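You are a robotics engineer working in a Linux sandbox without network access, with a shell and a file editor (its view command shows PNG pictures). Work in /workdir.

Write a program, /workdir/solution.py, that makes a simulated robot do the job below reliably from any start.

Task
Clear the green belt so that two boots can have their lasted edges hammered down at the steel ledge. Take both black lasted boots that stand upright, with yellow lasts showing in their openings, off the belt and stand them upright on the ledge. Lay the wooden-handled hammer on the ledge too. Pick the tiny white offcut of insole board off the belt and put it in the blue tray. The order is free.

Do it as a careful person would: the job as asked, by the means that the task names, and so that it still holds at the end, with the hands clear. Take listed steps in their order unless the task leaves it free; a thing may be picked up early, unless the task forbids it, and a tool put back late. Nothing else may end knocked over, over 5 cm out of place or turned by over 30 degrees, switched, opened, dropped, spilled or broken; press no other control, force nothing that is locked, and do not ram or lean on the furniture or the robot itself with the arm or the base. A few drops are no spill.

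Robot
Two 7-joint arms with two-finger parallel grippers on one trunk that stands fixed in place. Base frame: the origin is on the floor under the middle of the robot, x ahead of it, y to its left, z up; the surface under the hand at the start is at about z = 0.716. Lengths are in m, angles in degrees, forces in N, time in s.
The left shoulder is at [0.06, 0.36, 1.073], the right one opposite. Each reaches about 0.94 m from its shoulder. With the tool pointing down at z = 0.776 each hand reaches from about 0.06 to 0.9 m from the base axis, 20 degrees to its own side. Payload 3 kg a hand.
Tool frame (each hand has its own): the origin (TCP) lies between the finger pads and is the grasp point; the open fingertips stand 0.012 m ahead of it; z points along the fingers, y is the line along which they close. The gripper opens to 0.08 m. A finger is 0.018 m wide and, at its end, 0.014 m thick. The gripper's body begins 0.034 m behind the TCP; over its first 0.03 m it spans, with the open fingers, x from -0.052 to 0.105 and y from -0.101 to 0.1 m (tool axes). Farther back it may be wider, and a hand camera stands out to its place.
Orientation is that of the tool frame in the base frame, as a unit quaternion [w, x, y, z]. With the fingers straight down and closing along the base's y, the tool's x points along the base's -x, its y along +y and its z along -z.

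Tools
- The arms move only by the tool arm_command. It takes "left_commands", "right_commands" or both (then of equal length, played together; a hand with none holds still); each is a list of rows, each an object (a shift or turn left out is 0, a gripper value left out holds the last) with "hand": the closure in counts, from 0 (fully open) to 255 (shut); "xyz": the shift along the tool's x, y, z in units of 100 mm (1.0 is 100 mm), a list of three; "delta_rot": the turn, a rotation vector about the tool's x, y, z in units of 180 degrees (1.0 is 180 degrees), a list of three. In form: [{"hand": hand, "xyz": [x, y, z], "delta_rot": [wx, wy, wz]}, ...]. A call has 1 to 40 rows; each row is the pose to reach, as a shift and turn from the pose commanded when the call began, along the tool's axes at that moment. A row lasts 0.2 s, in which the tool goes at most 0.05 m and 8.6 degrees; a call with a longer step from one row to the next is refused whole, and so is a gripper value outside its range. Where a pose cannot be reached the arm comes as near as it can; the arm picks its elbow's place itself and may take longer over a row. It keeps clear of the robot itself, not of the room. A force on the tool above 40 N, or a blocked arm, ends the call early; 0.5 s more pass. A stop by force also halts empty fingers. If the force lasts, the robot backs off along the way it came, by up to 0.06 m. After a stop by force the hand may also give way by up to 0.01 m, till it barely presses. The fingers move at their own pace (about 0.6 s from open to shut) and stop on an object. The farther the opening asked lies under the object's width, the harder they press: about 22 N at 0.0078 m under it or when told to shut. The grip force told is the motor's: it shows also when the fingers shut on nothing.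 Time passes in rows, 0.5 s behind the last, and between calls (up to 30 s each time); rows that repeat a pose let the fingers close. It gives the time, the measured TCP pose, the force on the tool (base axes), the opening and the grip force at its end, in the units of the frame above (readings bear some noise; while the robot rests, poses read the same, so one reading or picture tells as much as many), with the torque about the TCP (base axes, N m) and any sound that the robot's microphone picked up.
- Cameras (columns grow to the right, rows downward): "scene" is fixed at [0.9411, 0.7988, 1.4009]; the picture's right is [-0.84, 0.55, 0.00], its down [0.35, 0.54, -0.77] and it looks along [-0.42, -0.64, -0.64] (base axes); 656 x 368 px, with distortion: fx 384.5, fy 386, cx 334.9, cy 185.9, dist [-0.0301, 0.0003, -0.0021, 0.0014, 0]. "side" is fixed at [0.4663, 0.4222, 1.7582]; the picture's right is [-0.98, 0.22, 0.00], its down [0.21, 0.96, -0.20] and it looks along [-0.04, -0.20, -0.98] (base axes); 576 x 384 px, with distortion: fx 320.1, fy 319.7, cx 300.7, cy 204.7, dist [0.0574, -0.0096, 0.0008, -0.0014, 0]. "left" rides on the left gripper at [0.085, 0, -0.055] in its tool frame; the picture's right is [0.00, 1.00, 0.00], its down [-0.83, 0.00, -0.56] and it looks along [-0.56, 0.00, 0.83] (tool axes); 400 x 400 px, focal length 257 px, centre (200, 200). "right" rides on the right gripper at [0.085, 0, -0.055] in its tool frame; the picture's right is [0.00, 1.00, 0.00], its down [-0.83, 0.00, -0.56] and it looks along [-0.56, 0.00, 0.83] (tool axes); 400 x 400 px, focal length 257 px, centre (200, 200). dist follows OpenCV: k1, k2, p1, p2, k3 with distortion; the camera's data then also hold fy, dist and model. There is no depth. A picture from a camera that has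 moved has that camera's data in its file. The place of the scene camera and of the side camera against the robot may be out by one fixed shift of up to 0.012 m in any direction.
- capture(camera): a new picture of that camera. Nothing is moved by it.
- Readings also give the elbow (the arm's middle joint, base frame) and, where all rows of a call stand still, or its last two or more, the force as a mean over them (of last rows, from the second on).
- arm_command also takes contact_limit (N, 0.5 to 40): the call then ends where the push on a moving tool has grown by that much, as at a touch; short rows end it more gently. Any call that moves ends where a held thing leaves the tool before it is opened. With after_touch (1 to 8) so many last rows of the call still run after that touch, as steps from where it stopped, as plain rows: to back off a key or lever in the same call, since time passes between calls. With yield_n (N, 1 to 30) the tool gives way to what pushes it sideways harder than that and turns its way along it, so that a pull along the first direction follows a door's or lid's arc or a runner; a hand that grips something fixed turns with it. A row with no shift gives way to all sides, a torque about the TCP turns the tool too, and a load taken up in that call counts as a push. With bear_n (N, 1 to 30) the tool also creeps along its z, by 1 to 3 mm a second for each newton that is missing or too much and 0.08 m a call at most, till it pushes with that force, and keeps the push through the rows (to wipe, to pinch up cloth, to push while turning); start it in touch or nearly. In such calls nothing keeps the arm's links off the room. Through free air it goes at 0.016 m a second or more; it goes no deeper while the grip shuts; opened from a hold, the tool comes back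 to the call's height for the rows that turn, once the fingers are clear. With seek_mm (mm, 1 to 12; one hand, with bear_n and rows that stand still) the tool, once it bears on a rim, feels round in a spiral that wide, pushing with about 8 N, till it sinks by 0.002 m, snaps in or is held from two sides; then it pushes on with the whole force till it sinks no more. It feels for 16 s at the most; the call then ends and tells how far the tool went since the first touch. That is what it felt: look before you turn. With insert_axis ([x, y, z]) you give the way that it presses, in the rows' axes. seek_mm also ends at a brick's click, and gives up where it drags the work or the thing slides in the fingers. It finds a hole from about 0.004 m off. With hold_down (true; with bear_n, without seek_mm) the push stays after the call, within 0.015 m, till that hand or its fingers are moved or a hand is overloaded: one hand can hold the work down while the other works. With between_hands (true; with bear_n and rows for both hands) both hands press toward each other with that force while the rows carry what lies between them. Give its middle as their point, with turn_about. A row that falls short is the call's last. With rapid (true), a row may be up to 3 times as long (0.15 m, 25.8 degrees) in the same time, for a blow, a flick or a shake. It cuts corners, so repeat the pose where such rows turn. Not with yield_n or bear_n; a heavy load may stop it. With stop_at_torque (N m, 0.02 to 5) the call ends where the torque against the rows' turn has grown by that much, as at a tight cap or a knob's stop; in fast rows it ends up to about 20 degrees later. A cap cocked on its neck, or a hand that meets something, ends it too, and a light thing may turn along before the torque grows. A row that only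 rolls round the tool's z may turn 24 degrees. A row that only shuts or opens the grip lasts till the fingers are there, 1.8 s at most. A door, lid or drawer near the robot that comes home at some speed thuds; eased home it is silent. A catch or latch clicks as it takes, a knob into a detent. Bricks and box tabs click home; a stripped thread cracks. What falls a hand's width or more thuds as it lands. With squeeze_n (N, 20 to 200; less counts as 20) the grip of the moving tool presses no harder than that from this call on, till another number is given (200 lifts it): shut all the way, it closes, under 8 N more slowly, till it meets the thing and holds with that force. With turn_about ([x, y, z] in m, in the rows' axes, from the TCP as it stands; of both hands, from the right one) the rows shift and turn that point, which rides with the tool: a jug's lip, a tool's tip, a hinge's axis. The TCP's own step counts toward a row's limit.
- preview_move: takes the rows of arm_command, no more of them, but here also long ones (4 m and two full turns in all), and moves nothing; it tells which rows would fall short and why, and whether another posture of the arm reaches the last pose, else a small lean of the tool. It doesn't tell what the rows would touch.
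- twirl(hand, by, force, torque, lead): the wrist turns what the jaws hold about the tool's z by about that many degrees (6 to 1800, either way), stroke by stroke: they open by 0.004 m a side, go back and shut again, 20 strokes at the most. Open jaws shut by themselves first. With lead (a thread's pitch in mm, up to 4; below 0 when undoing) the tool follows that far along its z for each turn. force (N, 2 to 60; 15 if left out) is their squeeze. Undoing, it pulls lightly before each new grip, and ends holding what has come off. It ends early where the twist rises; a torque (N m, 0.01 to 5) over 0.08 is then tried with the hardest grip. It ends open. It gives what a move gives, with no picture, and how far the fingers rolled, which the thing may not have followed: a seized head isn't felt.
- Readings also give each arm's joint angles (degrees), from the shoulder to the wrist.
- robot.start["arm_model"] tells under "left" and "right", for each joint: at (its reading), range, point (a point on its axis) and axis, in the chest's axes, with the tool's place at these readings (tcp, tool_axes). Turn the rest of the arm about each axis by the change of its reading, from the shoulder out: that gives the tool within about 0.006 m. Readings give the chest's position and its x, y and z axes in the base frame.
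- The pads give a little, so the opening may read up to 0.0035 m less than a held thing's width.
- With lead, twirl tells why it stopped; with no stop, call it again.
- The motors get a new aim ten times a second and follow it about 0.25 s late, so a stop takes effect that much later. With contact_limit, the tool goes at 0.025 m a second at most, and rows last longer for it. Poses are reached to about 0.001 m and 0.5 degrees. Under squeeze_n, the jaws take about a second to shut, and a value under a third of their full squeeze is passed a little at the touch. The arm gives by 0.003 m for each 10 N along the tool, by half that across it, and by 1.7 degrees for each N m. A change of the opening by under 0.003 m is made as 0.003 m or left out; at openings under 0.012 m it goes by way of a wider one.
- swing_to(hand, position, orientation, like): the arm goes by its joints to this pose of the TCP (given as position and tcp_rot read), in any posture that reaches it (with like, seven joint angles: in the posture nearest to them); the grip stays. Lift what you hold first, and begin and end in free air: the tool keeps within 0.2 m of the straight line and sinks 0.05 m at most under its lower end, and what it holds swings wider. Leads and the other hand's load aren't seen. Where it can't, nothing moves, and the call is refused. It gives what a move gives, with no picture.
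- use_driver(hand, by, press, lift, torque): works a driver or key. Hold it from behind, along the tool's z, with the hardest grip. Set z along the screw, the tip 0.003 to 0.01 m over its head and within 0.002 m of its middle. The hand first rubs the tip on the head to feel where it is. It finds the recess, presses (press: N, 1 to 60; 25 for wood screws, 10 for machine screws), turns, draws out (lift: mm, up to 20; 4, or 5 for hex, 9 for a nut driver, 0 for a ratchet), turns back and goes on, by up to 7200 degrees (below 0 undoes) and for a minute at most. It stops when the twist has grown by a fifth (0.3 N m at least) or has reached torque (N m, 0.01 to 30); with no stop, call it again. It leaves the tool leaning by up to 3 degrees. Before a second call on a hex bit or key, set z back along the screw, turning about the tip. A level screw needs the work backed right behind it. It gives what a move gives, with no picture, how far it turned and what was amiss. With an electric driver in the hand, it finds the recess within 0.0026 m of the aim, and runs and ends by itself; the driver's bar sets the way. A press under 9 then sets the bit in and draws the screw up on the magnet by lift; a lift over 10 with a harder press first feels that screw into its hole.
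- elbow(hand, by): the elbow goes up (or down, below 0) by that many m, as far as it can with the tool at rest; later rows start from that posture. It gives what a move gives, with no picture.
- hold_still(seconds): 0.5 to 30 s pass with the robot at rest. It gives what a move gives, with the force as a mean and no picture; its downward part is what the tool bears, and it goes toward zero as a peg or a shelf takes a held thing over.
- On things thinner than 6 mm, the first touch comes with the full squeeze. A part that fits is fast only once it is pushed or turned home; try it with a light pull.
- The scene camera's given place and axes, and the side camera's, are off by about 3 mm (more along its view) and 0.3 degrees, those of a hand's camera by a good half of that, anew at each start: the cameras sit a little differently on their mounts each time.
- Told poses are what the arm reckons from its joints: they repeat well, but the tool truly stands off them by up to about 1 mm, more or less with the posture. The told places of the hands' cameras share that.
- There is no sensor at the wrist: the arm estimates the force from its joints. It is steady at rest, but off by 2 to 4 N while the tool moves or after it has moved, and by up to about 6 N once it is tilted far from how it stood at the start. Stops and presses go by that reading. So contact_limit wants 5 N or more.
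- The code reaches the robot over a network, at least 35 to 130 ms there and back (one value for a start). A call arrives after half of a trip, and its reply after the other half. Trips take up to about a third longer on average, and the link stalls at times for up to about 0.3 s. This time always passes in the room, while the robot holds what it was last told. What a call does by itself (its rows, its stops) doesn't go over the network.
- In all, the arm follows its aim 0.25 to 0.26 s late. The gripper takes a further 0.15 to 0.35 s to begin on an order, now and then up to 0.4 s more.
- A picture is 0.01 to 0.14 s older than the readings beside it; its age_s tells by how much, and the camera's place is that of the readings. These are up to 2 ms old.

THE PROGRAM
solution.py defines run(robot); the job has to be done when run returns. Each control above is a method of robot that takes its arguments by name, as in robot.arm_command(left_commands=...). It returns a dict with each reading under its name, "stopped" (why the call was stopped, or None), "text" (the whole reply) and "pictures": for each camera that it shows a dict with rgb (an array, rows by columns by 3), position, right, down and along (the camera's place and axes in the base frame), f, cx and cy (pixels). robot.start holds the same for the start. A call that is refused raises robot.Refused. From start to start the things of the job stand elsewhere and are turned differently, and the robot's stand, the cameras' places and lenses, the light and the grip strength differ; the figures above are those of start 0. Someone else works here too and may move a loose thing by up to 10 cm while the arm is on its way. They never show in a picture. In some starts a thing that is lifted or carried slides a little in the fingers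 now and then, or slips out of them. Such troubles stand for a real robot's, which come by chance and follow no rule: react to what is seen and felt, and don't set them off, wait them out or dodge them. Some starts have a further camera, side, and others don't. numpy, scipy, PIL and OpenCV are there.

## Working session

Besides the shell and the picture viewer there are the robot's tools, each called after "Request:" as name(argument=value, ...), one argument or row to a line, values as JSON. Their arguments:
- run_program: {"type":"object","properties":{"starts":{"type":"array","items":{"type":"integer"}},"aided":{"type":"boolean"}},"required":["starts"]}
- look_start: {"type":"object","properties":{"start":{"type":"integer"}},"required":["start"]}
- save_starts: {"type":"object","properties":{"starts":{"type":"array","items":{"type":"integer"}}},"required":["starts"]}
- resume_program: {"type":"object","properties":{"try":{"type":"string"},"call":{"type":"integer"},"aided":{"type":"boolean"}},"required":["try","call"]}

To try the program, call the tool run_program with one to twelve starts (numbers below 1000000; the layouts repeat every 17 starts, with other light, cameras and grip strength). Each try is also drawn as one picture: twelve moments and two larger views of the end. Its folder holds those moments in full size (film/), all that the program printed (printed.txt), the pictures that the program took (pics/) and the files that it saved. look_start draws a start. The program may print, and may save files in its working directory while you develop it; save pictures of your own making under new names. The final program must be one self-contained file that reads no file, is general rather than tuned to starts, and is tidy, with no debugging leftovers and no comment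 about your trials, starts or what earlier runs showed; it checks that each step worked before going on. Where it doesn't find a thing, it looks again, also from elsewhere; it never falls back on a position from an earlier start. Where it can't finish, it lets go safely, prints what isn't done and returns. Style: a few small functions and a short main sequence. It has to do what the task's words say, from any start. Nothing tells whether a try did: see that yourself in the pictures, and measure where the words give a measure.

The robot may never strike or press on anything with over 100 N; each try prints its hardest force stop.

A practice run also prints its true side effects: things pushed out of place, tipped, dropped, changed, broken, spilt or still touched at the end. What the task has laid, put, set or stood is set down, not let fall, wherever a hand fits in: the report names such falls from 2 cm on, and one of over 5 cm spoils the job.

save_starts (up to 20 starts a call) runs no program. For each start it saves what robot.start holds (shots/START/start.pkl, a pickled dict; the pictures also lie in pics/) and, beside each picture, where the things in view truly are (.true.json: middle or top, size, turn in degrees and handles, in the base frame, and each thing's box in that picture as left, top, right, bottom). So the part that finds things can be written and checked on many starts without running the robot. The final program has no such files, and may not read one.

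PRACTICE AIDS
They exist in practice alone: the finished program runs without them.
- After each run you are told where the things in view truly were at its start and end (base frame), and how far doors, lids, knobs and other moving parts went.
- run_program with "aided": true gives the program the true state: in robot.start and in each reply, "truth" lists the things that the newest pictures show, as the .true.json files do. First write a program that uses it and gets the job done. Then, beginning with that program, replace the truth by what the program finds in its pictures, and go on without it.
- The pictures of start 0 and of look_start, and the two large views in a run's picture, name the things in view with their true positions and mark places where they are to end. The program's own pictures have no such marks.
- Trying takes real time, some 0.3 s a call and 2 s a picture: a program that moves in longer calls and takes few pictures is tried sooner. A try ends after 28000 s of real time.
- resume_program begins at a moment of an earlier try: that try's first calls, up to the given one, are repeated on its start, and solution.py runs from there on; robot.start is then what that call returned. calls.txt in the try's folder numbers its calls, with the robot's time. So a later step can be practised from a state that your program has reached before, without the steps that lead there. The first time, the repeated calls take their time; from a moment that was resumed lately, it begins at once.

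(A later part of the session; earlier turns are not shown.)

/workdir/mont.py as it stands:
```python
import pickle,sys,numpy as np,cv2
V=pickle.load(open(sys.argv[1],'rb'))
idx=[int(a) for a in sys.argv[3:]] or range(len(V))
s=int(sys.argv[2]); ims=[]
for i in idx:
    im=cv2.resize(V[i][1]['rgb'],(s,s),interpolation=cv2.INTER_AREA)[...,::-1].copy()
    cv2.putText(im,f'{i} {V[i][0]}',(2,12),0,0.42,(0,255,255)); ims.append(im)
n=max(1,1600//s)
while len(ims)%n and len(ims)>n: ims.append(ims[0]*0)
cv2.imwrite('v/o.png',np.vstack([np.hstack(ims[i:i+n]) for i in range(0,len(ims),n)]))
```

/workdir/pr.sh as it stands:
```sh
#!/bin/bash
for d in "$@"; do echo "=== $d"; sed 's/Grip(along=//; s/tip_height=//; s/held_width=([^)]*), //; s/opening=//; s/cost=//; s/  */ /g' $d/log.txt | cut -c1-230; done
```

Request:
run_program(
  starts=[5,13,9,4],
  aided=true,
)

```text
start 5: the program ran to its end; ended at 225 s after 128 calls; force stops 0; side effects: none; picture: runs/014_start5/film.png
truly, at the start (base frame, m): insole offcut middle [0.498, 0.081, 0.717], turned -76.0 degrees; scrap tray middle [0.339, 0.166, 0.739], turned 122.0 degrees; shoe hammer middle [0.729, -0.097, 0.729], turned 123.0 degrees; steel ledge top [0.357, 0.15, 0.72], turned 0.0 degrees; lasted boot middle [0.577, 0.28, 0.779], turned -169.0 degrees; lasted boot middle [0.632, 0.47, 0.779], turned 29.0 degrees; lasting pincers middle [0.304, -0.086, 0.728], turned -97.0 degrees; green pincer handle middle [0.28, -0.076, 0.728], turned to 12.9 degrees (shut 0.0, open 32.0)
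truly, at the end (base frame, m): insole offcut middle [0.336, 0.167, 0.727], turned -80.0 degrees; scrap tray middle [0.337, 0.166, 0.739], turned 122.0 degrees; shoe hammer middle [0.319, 0.442, 0.733], turned 120.0 degrees; steel ledge top [0.357, 0.15, 0.72], turned 0.0 degrees; lasted boot middle [0.577, 0.28, 0.779], turned -169.0 degrees; lasted boot middle [0.695, 0.418, 0.779], turned 41.0 degrees; outer ball margin of the first open boot middle [0.297, -0.403, 0.799], turned to 72.0 degrees (shut 0.0, open 125.0); half-lasted boot middle [0.38, -0.381, 0.755], turned -89.0 degrees; outer heel margin of the first open boot middle [0.296, -0.33, 0.79], turned to 72.0 degrees (shut 0.0, open 125.0); line lamp switch middle [0.067, 0.536, 1.2], turned to 12.0 degrees (shut -12.0, open 12.0)
truly, parts that move: green pincer handle turns from 0 (shut) to 32 (open) degrees: 12.9 at the start, 12.9 to 12.9 on the way, 12.9 at the end; line lamp switch turns from -12 (shut) to 12 (open) degrees: 12 at the start, 12 to 12 on the way, 12 at the end; outer heel margin of the first open boot turns from 0 (shut) to 125 (open) degrees: 72 at the start, 72 to 72 on the way, 72 at the end; outer ball margin of the first open boot turns from 0 (shut) to 125 (open) degrees: 72 at the start, 72 to 72 on the way, 72 at the end
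      ~ boot [0.577, 0.28, 0.779] -169.0 0
      ~ boot [0.632, 0.47, 0.779] 29.0 0
['Not done: boot not in place, boot not in place'] t 224.6 elbow y max 0.4799 j4 max 162.7

start 13: the program ran to its end; ended at 711 s after 407 calls; force stops 0; side effects: insole offcut was let fall 3 cm into its place; picture: runs/014_start13/film.png
truly, at the start (base frame, m): insole offcut middle [0.748, 0.244, 0.717], turned -152.0 degrees; scrap tray middle [0.305, 0.294, 0.738], turned -86.0 degrees; shoe hammer middle [0.646, -0.059, 0.729], turned 134.0 degrees; steel ledge top [0.357, 0.15, 0.72], turned 0.0 degrees; lasted boot middle [0.56, 0.277, 0.779], turned 109.0 degrees; lasted boot middle [0.604, 0.504, 0.779], turned -22.0 degrees; lasting pincers middle [0.304, -0.086, 0.728], turned -97.0 degrees; green pincer handle middle [0.28, -0.076, 0.728], turned to 12.9 degrees (shut 0.0, open 32.0); flask cap middle [0.202, 0.522, 0.636], turned 0.0 degrees
truly, at the end (base frame, m): insole offcut middle [0.391, 0.268, 0.721], turned -179.0 degrees; scrap tray middle [0.305, 0.294, 0.738], turned -86.0 degrees; shoe hammer middle [0.38, 0.026, 0.733], turned 110.0 degrees; steel ledge top [0.357, 0.15, 0.72], turned 0.0 degrees; lasted boot middle [0.366, 0.662, 0.783], turned 121.0 degrees; lasted boot middle [0.357, 0.506, 0.783], turned -50.0 degrees; outer ball margin of the first open boot middle [0.297, -0.403, 0.799], turned to 72.0 degrees (shut 0.0, open 125.0); half-lasted boot middle [0.38, -0.381, 0.755], turned -89.0 degrees; outer heel margin of the first open boot middle [0.296, -0.33, 0.79], turned to 72.0 degrees (shut 0.0, open 125.0)
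truly, parts that move: green pincer handle turns from 0 (shut) to 32 (open) degrees: 12.9 at the start, 12.9 to 12.9 on the way, 12.9 at the end; outer heel margin of the first open boot turns from 0 (shut) to 125 (open) degrees: 72 at the start, 72 to 72 on the way, 72 at the end; outer ball margin of the first open boot turns from 0 (shut) to 125 (open) degrees: 72 at the start, 72 to 72 on the way, 72 at the end
      ~ boot [0.56, 0.277, 0.779] 109.0 0
      ~ boot [0.604, 0.504, 0.779] -22.0 0
['Not done: offcut not found'] t 710.7 elbow y max 0.4373 j4 max 166.7

start 9: the program ran to its end; ended at 245 s after 137 calls; force stops 0; side effects: none; picture: runs/014_start9/film.png
truly, at the start (base frame, m): insole offcut middle [0.584, -0.103, 0.717], turned -112.0 degrees; scrap tray middle [0.324, 0.179, 0.739], turned 18.0 degrees; shoe hammer middle [0.842, -0.01, 0.729], turned 174.0 degrees; steel ledge top [0.357, 0.15, 0.72], turned 0.0 degrees; lasted boot middle [0.576, 0.246, 0.779], turned -19.0 degrees; lasted boot middle [0.615, 0.395, 0.779], turned -9.0 degrees
truly, at the end (base frame, m): insole offcut middle [0.323, 0.18, 0.727], turned -120.0 degrees; scrap tray middle [0.324, 0.179, 0.739], turned 18.0 degrees; shoe hammer middle [0.392, -0.005, 0.733], turned 101.0 degrees; steel ledge top [0.357, 0.15, 0.72], turned 0.0 degrees; lasted boot middle [0.392, 0.483, 0.783], turned -100.0 degrees; lasted boot middle [0.362, 0.665, 0.783], turned 60.0 degrees; outer ball margin of the first open boot middle [0.297, -0.403, 0.799], turned to 72.0 degrees (shut 0.0, open 125.0); half-lasted boot middle [0.38, -0.381, 0.755], turned -89.0 degrees; outer heel margin of the first open boot middle [0.296, -0.33, 0.79], turned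 to 72.0 degrees (shut 0.0, open 125.0)
truly, parts that move: line lamp switch turns from -12 (shut) to 12 (open) degrees: 12 at the start, 12 to 12 on the way, 12 at the end; outer heel margin of the first open boot turns from 0 (shut) to 125 (open) degrees: 72 at the start, 72 to 72 on the way, 72 at the end; outer ball margin of the first open boot turns from 0 (shut) to 125 (open) degrees: 72 at the start, 72 to 72 on the way, 72 at the end; green pincer handle turns from 0 (shut) to 32 (open) degrees: 12.9 at the start, 12.9 to 12.9 on the way, 12.9 at the end
      ~ boot [0.576, 0.246, 0.779] -19.0 0
      ~ boot [0.615, 0.395, 0.779] -9.0 0
['Done.'] t 244.5 elbow y max 0.4401 j4 max 164.2

start 4: the program ran to its end; ended at 235 s after 136 calls; force stops 0; side effects: none; picture: runs/014_start4/film.png
truly, at the start (base frame, m): insole offcut middle [0.767, 0.116, 0.717], turned 63.0 degrees; scrap tray middle [0.38, 0.302, 0.737], turned 55.0 degrees; shoe hammer middle [0.697, -0.013, 0.729], turned -13.0 degrees; steel ledge top [0.407, 0.15, 0.72], turned 0.0 degrees; lasted boot middle [0.623, 0.217, 0.779], turned 28.0 degrees; lasted boot middle [0.738, 0.467, 0.779], turned 30.0 degrees; lasting pincers middle [0.354, -0.086, 0.728], turned -97.0 degrees; green pincer handle middle [0.33, -0.076, 0.728], turned to 12.9 degrees (shut 0.0, open 32.0); line lamp switch middle [0.117, 0.536, 1.2], turned to 12.0 degrees (shut -12.0, open 12.0); flask cap middle [0.252, 0.522, 0.636], turned 0.0 degrees; outer heel margin of the first open boot middle [0.346, -0.33, 0.79], turned to 72.0 degrees (shut 0.0, open 125.0); half-lasted boot middle [0.43, -0.381, 0.755], turned -89.0 degrees
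truly, at the end (base frame, m): insole offcut middle [0.399, 0.28, 0.725], turned 26.0 degrees; scrap tray middle [0.38, 0.302, 0.737], turned 54.0 degrees; shoe hammer middle [0.447, 0.14, 0.733], turned -110.0 degrees; steel ledge top [0.407, 0.15, 0.72], turned 0.0 degrees; lasted boot middle [0.457, 0.502, 0.783], turned 90.0 degrees; lasted boot middle [0.41, 0.665, 0.783], turned 60.0 degrees; outer ball margin of the first open boot middle [0.347, -0.403, 0.799], turned to 72.0 degrees (shut 0.0, open 125.0); outer heel margin of the first open boot middle [0.346, -0.33, 0.79], turned to 72.0 degrees (shut 0.0, open 125.0); half-lasted boot middle [0.43, -0.381, 0.755], turned -89.0 degrees; line lamp switch middle [0.117, 0.536, 1.2], turned to 12.0 degrees (shut -12.0, open 12.0)
truly, parts that move: green pincer handle turns from 0 (shut) to 32 (open) degrees: 12.9 at the start, 12.9 to 12.9 on the way, 12.9 at the end; line lamp switch turns from -12 (shut) to 12 (open) degrees: 12 at the start, 12 to 12 on the way, 12 at the end; outer heel margin of the first open boot turns from 0 (shut) to 125 (open) degrees: 72 at the start, 72 to 72 on the way, 72 at the end; outer ball margin of the first open boot turns from 0 (shut) to 125 (open) degrees: 72 at the start, 72 to 72 on the way, 72 at the end; inner heel margin of the first open boot turns from 0 (shut) to 125 (open) degrees: 72 at the start, 72 to 72 on the way, 72 at the end
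      ~ boot [0.623, 0.217, 0.779] 28.0 0
      ~ boot [0.738, 0.467, 0.779] 30.0 0
['Done.'] t 235.2 elbow y max 0.445 j4 max 162.3
```

```bash
cd /workdir; ./pr.sh runs/014_* | grep -v SCENE
```

```text
=== runs/014_start13
PLAN 4.1 ('boot', 'left', -0.022, 0.08, turn=0, 0.08, 0, pitch=0)) [ 0.604 0.506 0.716 337.13 ] grasp [ 0.584 0.515 0.808 -22.87 0. ] via [ 0.584 0.515 0.85 -22.87 0. ] place [ 0.346 0.663 0.812 50. 0. ]
 grip 0.0411 True
 .. short left [ 0.58 0.517 0.845 -22.486 -0.404] [ 0.58 0.516 0.85 -22.485 -0.202] stopped in row 6 (left hand): the held thing left the tool; the commanded pose is now the 
 placed False holds False 0.0
PLAN 4.4 ('boot', 'left', -0.022, 0.08, turn=180, 0.08, 0, pitch=0)) [ 0.56 0.278 0.716 108.43 ] grasp [ 0.567 0.257 0.808 -71.57 0. ] via [ 0.567 0.257 0.85 -71.57 0. ] place [ 0.379 0.637 0.812 -60. 0. ]
 ~ boot [0.576, 0.182, 0.779] 110.0 0
 approach failed
PLAN 4.6 ('boot', 'left', -0.022, 0.08, turn=180, 0.08, 0, pitch=0)) [ 0.577 0.183 0.716 109.15 ] grasp [ 0.584 0.162 0.808 -70.85 0. ] via [ 0.584 0.162 0.85 -70.85 0. ] place [ 0.379 0.637 0.812 -60. 0. ]
 grip 0.0413 True
 set [ 0.0006 0.0005 -0.0007 -0.1007 0.0156]
 placed True holds True 0.0413
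 ~ boot [0.366, 0.662, 0.783] 121.0 0
PLAN 7.6 ('boot', 'left', -0.022, 0.08, turn=0, 0.08, 0, pitch=10)) [ 0.604 0.507 0.716 337.3 ] grasp [ 0.584 0.516 0.809 -22.7 10. ] via [ 0.486 0.451 0.851 -36.35 10. ] place [ 0.346 0.521 0.813 -50. 10. ]
 grip 0.0391 True
 set [ 0. 0.0001 0.0001 -0.2629 0.2087]
 placed True holds True 0.0391
 ~ boot [0.357, 0.506, 0.783] -50.0 0
PLAN 2.1 ('hammer', 'right', 0.052, 0.0035, turn=0, 0.05, 0, pitch=0)) [ 0.652 -0.051 0.716 134.029] grasp [ 0.616 -0.013 0.731 134.029 0. ] via [ 0.616 -0.013 0.766 134.029 0. ] place [ 0.366 0.089 0.735 110. 0. ]
 grip 0.0215 True
 set [-0. 0.0008 -0.0001 -0.2096 -0.1318]
 placed True holds True 0.0215
 ~ shoe hammer [0.38, 0.026, 0.733] 110.0 3
PLAN 7.2 ('offcut', 'left', 0, 0, turn=180, 0.032, 0.0, pitch=10)) [ 0.75 0.246 0.716 -152.445] grasp [ 0.75 0.246 0.729 27.555 10. ] via [ 0.75 0.246 0.782 27.555 10. ] place [ 0.319 0.269 0.74 -20. 18. ]
 touch [ 0.0003 -0.0009 0.0005 -0.0847 0.1279]
 grip 0.0091 True
 ~ insole offcut [0.314, 0.271, 0.769] 160.0 8
 placed False holds True 0.009
 set [ 0.0005 -0.0002 -0.0002 -0.2364 -0.271 ]
 ~ insole offcut [0.748, 0.244, 0.717] -153.0 0
PLAN 7.3 ('offcut', 'left', 0, 0, turn=180, 0.032, 0.0, pitch=0)) [ 0.75 0.247 0.716 -153.134] grasp [ 0.75 0.247 0.728 26.866 0. ] via [ 0.75 0.247 0.781 26.866 0. ] place [ 0.319 0.268 0.74 -20. 18. ]
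 touch [ 0.0001 0.0003 0.0003 -0.0645 -0. ]
 grip 0.0091 True
 ~ insole offcut [0.312, 0.269, 0.771] 160.0 17
 placed False holds True 0.0091
 .. short left [ 0.646 0.251 0.782 15.642 4.62 ] [ 0.75 0.247 0.781 26.866 0. ] stopped in row 21 (left hand): the held thing left the tool; the commanded pose is now the
 ~ insole offcut [0.618, 0.25, 0.717] -163.0 0
PLAN 6.9 ('offcut', 'left', 0, 0, turn=180, 0.032, 0.0, pitch=10)) [ 0.619 0.252 0.716 -163.417] grasp [ 0.619 0.252 0.729 16.583 10. ] via [ 0.619 0.252 0.782 16.583 10. ] place [ 0.319 0.268 0.74 -20. 18. ]
 touch [-0.0005 0.0006 0.0005 0.2373 -0.1305]
 grip 0.0088 True
 ~ insole offcut [0.313, 0.269, 0.772] 160.0 8
 placed False holds True 0.0088
 set [ 0. 0.0005 -0.0003 0.0023 0.3319]
 ~ insole offcut [0.617, 0.252, 0.717] -163.0 0
PLAN 7.1 ('offcut', 'left', 0, 0, turn=180, 0.032, 0.0, pitch=0)) [ 0.618 0.254 0.716 -162.595] grasp [ 0.618 0.254 0.728 17.405 0. ] via [ 0.618 0.254 0.781 17.405 0. ] place [ 0.319 0.269 0.74 -20. 18. ]
 touch [ 0.0001 -0. 0.0004 -0.2658 -0.2267]
 grip 0.0091 True
 ~ insole offcut [0.312, 0.271, 0.77] 160.0 18
 placed False holds True 0.0091
 set [-0.0006 -0.0002 0.0007 0. -0.1134]
 ~ insole offcut [0.616, 0.253, 0.717] -164.0 0
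PLAN 6.9 ('offcut', 'left', 0, 0, turn=180, 0.032, 0.0, pitch=10)) [ 0.618 0.255 0.716 -163.181] grasp [ 0.618 0.255 0.729 16.819 10. ] via [ 0.618 0.255 0.782 16.819 10. ] place [ 0.319 0.269 0.74 -20. 18. ]
 touch [ 0.0003 0.0004 0.0005 -0.0077 -0.0246]
 grip 0.0088 True
 ~ insole offcut [0.313, 0.271, 0.77] 160.0 8
 placed False holds True 0.0088
 set [ 0.0002 -0.0001 -0.0004 0.0965 -0.2606]
 ~ insole offcut [0.616, 0.255, 0.717] -163.0 0
PLAN 7.0 ('offcut', 'left', 0, 0, turn=180, 0.032, 0.0, pitch=0)) [ 0.618 0.256 0.716 -162.83 ] grasp [ 0.618 0.256 0.728 17.17 0. ] via [ 0.618 0.256 0.781 17.17 0. ] place [ 0.319 0.268 0.74 -20. 18. ]
 touch [ 0.0004 0.0002 0.0003 -0.2127 -0. ]
 grip 0.0091 True
 ~ insole offcut [0.311, 0.27, 0.771] 160.0 17
 placed False holds True 0.0091
 set [-0.0002 0.0002 0.0009 -0.1133 -0.1298]
 ~ insole offcut [0.616, 0.256, 0.717] -164.0 0
PLAN 7.2 ('offcut', 'left', 0, 0, turn=180, 0.032, 0.0, pitch=18)) [ 0.617 0.259 0.716 -163.251] grasp [ 0.617 0.259 0.73 16.749 18. ] via [ 0.617 0.259 0.783 16.749 18. ] place [ 0.319 0.27 0.74 -20. 18. ]
 touch [ 0.0002 0.0005 0.0004 -0.3654 0.0269]
 grip 0.009 True
 .. short left [ 0.37 0.268 0.783 -13.649 17.878] [ 0.319 0.27 0.783 -20. 18. ] stopped in row 16 (left hand): the held thing left the tool; the commanded pose is now the
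 placed False holds False 0.0
 ~ insole offcut [0.391, 0.268, 0.721] -179.0 0
Not done: offcut not found
=== runs/014_start4
PLAN 4.0 ('boot', 'left', -0.022, 0.08, turn=0, 0.08, 0, pitch=0)) [ 0.743 0.469 0.716 29.71 ] grasp [ 0.724 0.458 0.808 29.71 0. ] via [ 0.724 0.458 0.85 29.71 0. ] place [ 0.397 0.645 0.812 60. 0. ]
 grip 0.0392 True
 set [-0. 0.0002 -0.0002 -0.1551 -0.0421]
 placed True holds True 0.0392
 ~ boot [0.41, 0.665, 0.783] 60.0 0
PLAN 7.8 ('boot', 'left', -0.022, 0.08, turn=0, 0.08, 0, pitch=0)) [ 0.621 0.217 0.716 26.47 ] grasp [ 0.602 0.207 0.808 26.47 0. ] via [ 0.596 0.404 0.85 58.235 0. ] place [ 0.456 0.474 0.812 90. 0. ]
 grip 0.04 True
 set [ 0.0005 -0.0001 -0.0008 0.081 -0.081 ]
 placed True holds True 0.04
 ~ boot [0.457, 0.502, 0.783] 90.0 0
PLAN 2.9 ('hammer', 'right', 0.052, 0.0035, turn=180, 0.05, 0, pitch=0)) [ 0.696 -0.023 0.716 346.949] grasp [ 0.747 -0.035 0.731 166.949 0. ] via [ 0.747 -0.035 0.766 166.949 0. ] place [ 0.422 0.095 0.735 70. 0. ]
 grip 0.0212 True
 set [-0.0001 0.0006 0.0016 0.0498 0.1596]
 placed True holds True 0.0212
 ~ shoe hammer [0.447, 0.14, 0.733] -110.0 3
PLAN 4.1 ('offcut', 'left', 0, 0, turn=0, 0.032, 0.0, pitch=10)) [ 0.771 0.115 0.716 63.464] grasp [ 0.771 0.115 0.729 63.464 10. ] via [ 0.452 0.232 0.782 41.732 10. ] place [ 0.382 0.302 0.739 20. 10. ]
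 touch [-0.0001 -0.0004 0.002 0.0044 0.0542]
 grip 0.0088 True
 .. short left [ 0.387 0.297 0.782 21.429 10.099] [ 0.382 0.302 0.782 20. 10. ] stopped in row 7 (left hand): the held thing left the tool; the commanded pose is now the 
 placed False holds False 0.0028
 ~ insole offcut [0.399, 0.28, 0.725] 26.0 0
Done.
=== runs/014_start5
PLAN 3.9 ('boot', 'left', -0.022, 0.08, turn=180, 0.08, 0, pitch=0)) [ 0.63 0.47 0.716 28.24 ] grasp [ 0.611 0.46 0.808 -151.76 0. ] via [ 0.48 0.552 0.85 -135.88 0. ] place [ 0.349 0.645 0.812 -120. 0. ]
 ~ boot [0.684, 0.427, 0.779] 39.0 0
 approach failed
 ~ boot [0.695, 0.418, 0.779] 41.0 0
PLAN 6.5 ('hammer', 'left', 0.052, 0.0035, turn=180, 0.05, 0, pitch=0)) [ 0.736 -0.09 0.716 121.838] grasp [ 0.709 -0.046 0.731 -58.162 0. ] via [ 0.526 0.21 0.824 -59.081 0. ] place [ 0.342 0.605 0.735 -60. 0. ]
 grip 0.0212 True
 set [ 0.0003 0.0002 -0.0001 -0.2572 0. ]
 placed True holds True 0.0212
 ~ shoe hammer [0.359, 0.557, 0.733] 120.0 3
PLAN 4.0 ('offcut', 'right', 0, 0, turn=0, 0.022, 1.0, pitch=0)) [ 0.498 0.082 0.716 104.77 ] grasp [ 0.498 0.082 0.728 104.77 0. ] via [ 0.498 0.082 0.781 104.77 0. ] place [ 0.337 0.167 0.737 100. 0. ]
 touch [-0.0001 -0.0001 0.0003 -0.14 0.071 ]
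 grip 0.009 True
 ~ insole offcut [0.337, 0.166, 0.77] -80.0 1
 set [ 0.0001 0.0003 0.0002 -0.3448 0.0136]
 placed True holds True 0.009
 ~ insole offcut [0.336, 0.167, 0.727] -80.0 1
PLAN 3.8 ('hammer', 'left', 0.052, 0.0035, turn=0, 0.05, 0, pitch=18)) [ 0.385 0.531 0.72 297.386] grasp [ 0.409 0.484 0.738 -62.614 18. ] via [ 0.409 0.414 0.768 -61.307 18. ] place [ 0.37 0.371 0.738 -60. 18. ]
 grip 0.0214 True
 set [-0.0001 0.0003 -0.0001 0.0658 -0.24 ]
 placed True holds True 0.0214
 ~ shoe hammer [0.319, 0.442, 0.733] 120.0 3
Not done: boot not in place, boot not in place
=== runs/014_start9
PLAN 4.1 ('boot', 'left', -0.022, 0.08, turn=0, 0.08, 0, pitch=0)) [ 0.617 0.396 0.716 -9.03 ] grasp [ 0.596 0.399 0.808 -9.03 0. ] via [ 0.472 0.522 0.85 25.485 0. ] place [ 0.349 0.645 0.812 60. 0. ]
 grip 0.0407 True
 set [ 0.0002 0.0005 -0.0001 0.0017 -0.2138]
 placed True holds True 0.0407
 ~ boot [0.362, 0.665, 0.783] 60.0 0
PLAN 5.7 ('boot', 'left', -0.022, 0.08, turn=0, 0.08, 0, pitch=10)) [ 0.575 0.247 0.716 340.24 ] grasp [ 0.555 0.254 0.809 -19.76 10. ] via [ 0.555 0.254 0.851 -19.76 10. ] place [ 0.396 0.502 0.813 -100. 10. ]
 grip 0.0395 True
 set [ 0.0005 -0.0002 0.0009 -0.1179 -0.2055]
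 placed True holds True 0.0395
 ~ boot [0.392, 0.483, 0.783] -100.0 0
PLAN 5.3 ('hammer', 'right', 0.052, 0.0035, turn=0, 0.05, 0, pitch=18)) [ 0.843 -0.004 0.716 173.653] grasp [ 0.792 0.002 0.734 173.653 18. ] via [ 0.792 0.002 0.768 173.653 18. ] place [ 0.391 0.051 0.738 100. 18. ]
 grip 0.0214 True
 set [ 0.0003 -0. 0.0006 0.0383 0.0538]
 placed True holds True 0.0214
 ~ shoe hammer [0.392, -0.005, 0.733] 101.0 3
PLAN 3.0 ('offcut', 'right', 0, 0, turn=0, 0.032, 0.0, pitch=0)) [ 0.583 -0.104 0.716 67.926] grasp [ 0.583 -0.104 0.728 67.926 0. ] via [ 0.453 0.038 0.781 63.963 0. ] place [ 0.323 0.18 0.737 60. 0. ]
 touch [ 0.0003 0.0002 0.0002 -0.0268 -0. ]
 grip 0.009 True
 ~ insole offcut [0.323, 0.18, 0.77] -120.0 1
 set [ 0.0002 0.0004 0.0005 -0.0983 0.4546]
 placed True holds True 0.009
 ~ insole offcut [0.323, 0.18, 0.727] -120.0 1
Done.
```

```bash
cd /workdir; grep SCENE runs/014_start5/log.txt | sed 's/  */ /g' | cut -c1-220; python - <<'E'
import pickle
Q=pickle.load(open('runs/014_start4/q.pkl','rb'))
for t,s,q,e,p,r,f,st in Q[-22:-8]: print(t,s[0],[round(x) for x in q],p,f,(st or '')[:50])
Q=pickle.load(open('runs/014_start5/q.pkl','rb'))
for t,s,q,e,p,r,f,st in Q:
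    if e[1]>0.42 or 20<t<42: print(t,s[0],[round(x) for x in q],e,p,f,(st or '')[:50])
E
python mont.py runs/014_start5/views.pkl 320 4 5 6 7 8 9 10 11 12 13
```

```text
SCENE 0.468 boot [ 0.576 0.281 0.716 189.95 ] boot [ 0.63 0.47 0.716 28.24 ] hammer [ 0.737 -0.091 0.716 122.462] tray [ 0.337 0.166 0.72 121.59 ] offcut [ 0.499 0.082 0.716 104.097]
SCENE 0.467 boot [ 0.575 0.281 0.716 190.4 ] boot [ 0.614 0.328 0.716 232.77 ] hammer [ 0.736 -0.09 0.716 121.838] tray [ 0.337 0.168 0.72 122.79 ] offcut [ 0.498 0.081 0.716 104.374]
SCENE 0.467 boot [ 0.576 0.281 0.716 191.01 ] boot [ 0.615 0.329 0.716 233.22 ] hammer [ 0.385 0.531 0.72 297.36 ] tray [ 0.337 0.167 0.72 123.21 ] offcut [ 0.498 0.082 0.716 104.77 ]
SCENE 0.467 boot [ 0.576 0.281 0.716 190.44 ] boot [ 0.616 0.329 0.716 233. ] hammer [ 0.385 0.531 0.72 297.386] tray [ 0.337 0.166 0.72 123.84 ] offcut [ 0.337 0.169 0.716 100.064]
SCENE 0.467 boot [ 0.577 0.282 0.716 190.89 ] boot [ 0.614 0.329 0.716 233.28 ] hammer [ 0.347 0.413 0.72 298.198] tray [ 0.337 0.167 0.72 124.56 ] offcut [ 0.336 0.169 0.716 100.251]
188.3 l [16, 59, 2, 69, 10, 54, 74] [0.7697, 0.1187, 0.7844] [0.9, -0.9, 0.3] 
189.4 l [16, 60, 2, 69, 10, 54, 74] [0.7699, 0.1204, 0.7824] [1.7, -1.2, 1.4] 
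193.3 l [16, 65, 2, 65, 10, 52, 73] [0.7697, 0.12, 0.7344] [1.3, -1.4, 1.1] 
195.3 l [16, 66, 2, 64, 10, 52, 74] [0.7696, 0.1195, 0.7315] [2.4, -2.0, 1.4] stopped in row 7 (left hand): the force on the too
196.7 l [16, 66, 2, 65, 10, 52, 73] [0.7696, 0.1195, 0.7314] [1.7, -1.6, 1.5] stopped in row 4 (left hand): the force on the too
197.5 l [16, 66, 2, 65, 10, 52, 73] [0.7697, 0.1194, 0.7326] [2.1, -2.4, 0.7] 
199.7 l [16, 66, 2, 65, 10, 51, 73] [0.7693, 0.1199, 0.7322] [1.6, -2.2, -0.2] 
201.6 l [16, 59, 2, 69, 10, 54, 74] [0.7694, 0.1198, 0.7822] [1.5, -1.1, 0.5] 
206.6 l [7, 17, 10, 148, 16, 21, 43] [0.452, 0.2318, 0.7849] [2.8, -0.6, 0.0] 
208.3 l [-1, 11, 11, 161, 12, 17, 20] [0.3869, 0.2972, 0.7818] [2.7, -1.6, 0.9] stopped in row 7 (left hand): the held thing left 
209.4 l [0, 11, 11, 161, 12, 17, 20] [0.3869, 0.2973, 0.7818] [2.2, -2.7, 1.1] 
211.0 l [-1, 0, 11, 162, 12, 27, 20] [0.3868, 0.2973, 0.8314] [2.0, -1.3, 0.0] 
213.1 l [0, -23, 10, 159, 11, 54, 22] [0.388, 0.2971, 0.9605] [2.3, -1.2, 0.1] 
215.0 l [-25, -11, -2, 126, 0, 65, -27] [0.4999, 0.5807, 1.1005] [2.5, -2.7, 0.6] 
21.9 l [-26, -11, 0, 126, 0, 64, -27] [0.08, 0.3699, 1.3989] [0.4999, 0.58, 1.1001] [0.6, 1.9, 2.2] 
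27.7 l [-16, 10, 6, 123, -2, 47, -161] [0.1921, 0.389, 1.37] [0.6103, 0.4592, 0.9599] [1.0, 1.9, 1.1] 
29.4 l [-16, 21, 6, 125, -3, 34, -160] [0.2431, 0.404, 1.3398] [0.6137, 0.4581, 0.8638] [0.2, 2.6, 1.7] 
31.2 l [-16, 15, 6, 124, -3, 41, -160] [0.2171, 0.397, 1.357] [0.6137, 0.4585, 0.9131] [2.5, 0.6, -0.3] 
32.2 l [-17, 10, 7, 123, -2, 47, -160] [0.1941, 0.39, 1.3689] [0.6136, 0.4585, 0.9597] [1.7, 1.5, -0.2] 
36.2 l [-24, -11, -3, 127, 0, 64, -26] [0.078, 0.3719, 1.399] [0.4995, 0.5801, 1.1003] [2.3, 2.0, -0.3] 
38.9 r [31, -19, -9, 126, 3, 87, 23] [0.043, -0.3861, 1.398] [0.4283, -0.1997, 1.1446] [-1.1, 1.0, -0.7] 
41.0 r [31, 15, 21, 88, 6, 88, 51] [0.1812, -0.2541, 1.3568] [0.4277, 0.1199, 1.145] [-1.9, 1.0, 0.4] 
83.8 l [-20, 5, -20, 161, 6, 15, -105] [0.148, 0.421, 1.3812] [0.3415, 0.6049, 0.8244] [1.6, -0.2, -3.6] 
89.5 l [-33, 21, -3, 156, 22, 3, -118] [0.218, 0.4669, 1.3379] [0.3425, 0.6046, 0.7508] [1.8, 1.9, -0.7] 
92.8 l [-36, 25, 0, 155, 22, 0, -118] [0.228, 0.4799, 1.3261] [0.3423, 0.6052, 0.7354] [0.7, 1.0, -2.7] stopped in row 14 (left hand): the force on the to
94.2 l [-36, 25, 0, 155, 22, 0, -118] [0.228, 0.4799, 1.3261] [0.3423, 0.6053, 0.7354] [0.6, 1.3, 1.0] 
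95.8 l [-26, 14, -10, 159, 17, 8, -114] [0.1911, 0.4421, 1.3612] [0.342, 0.6045, 0.785] [1.2, 2.1, 0.1] 
```

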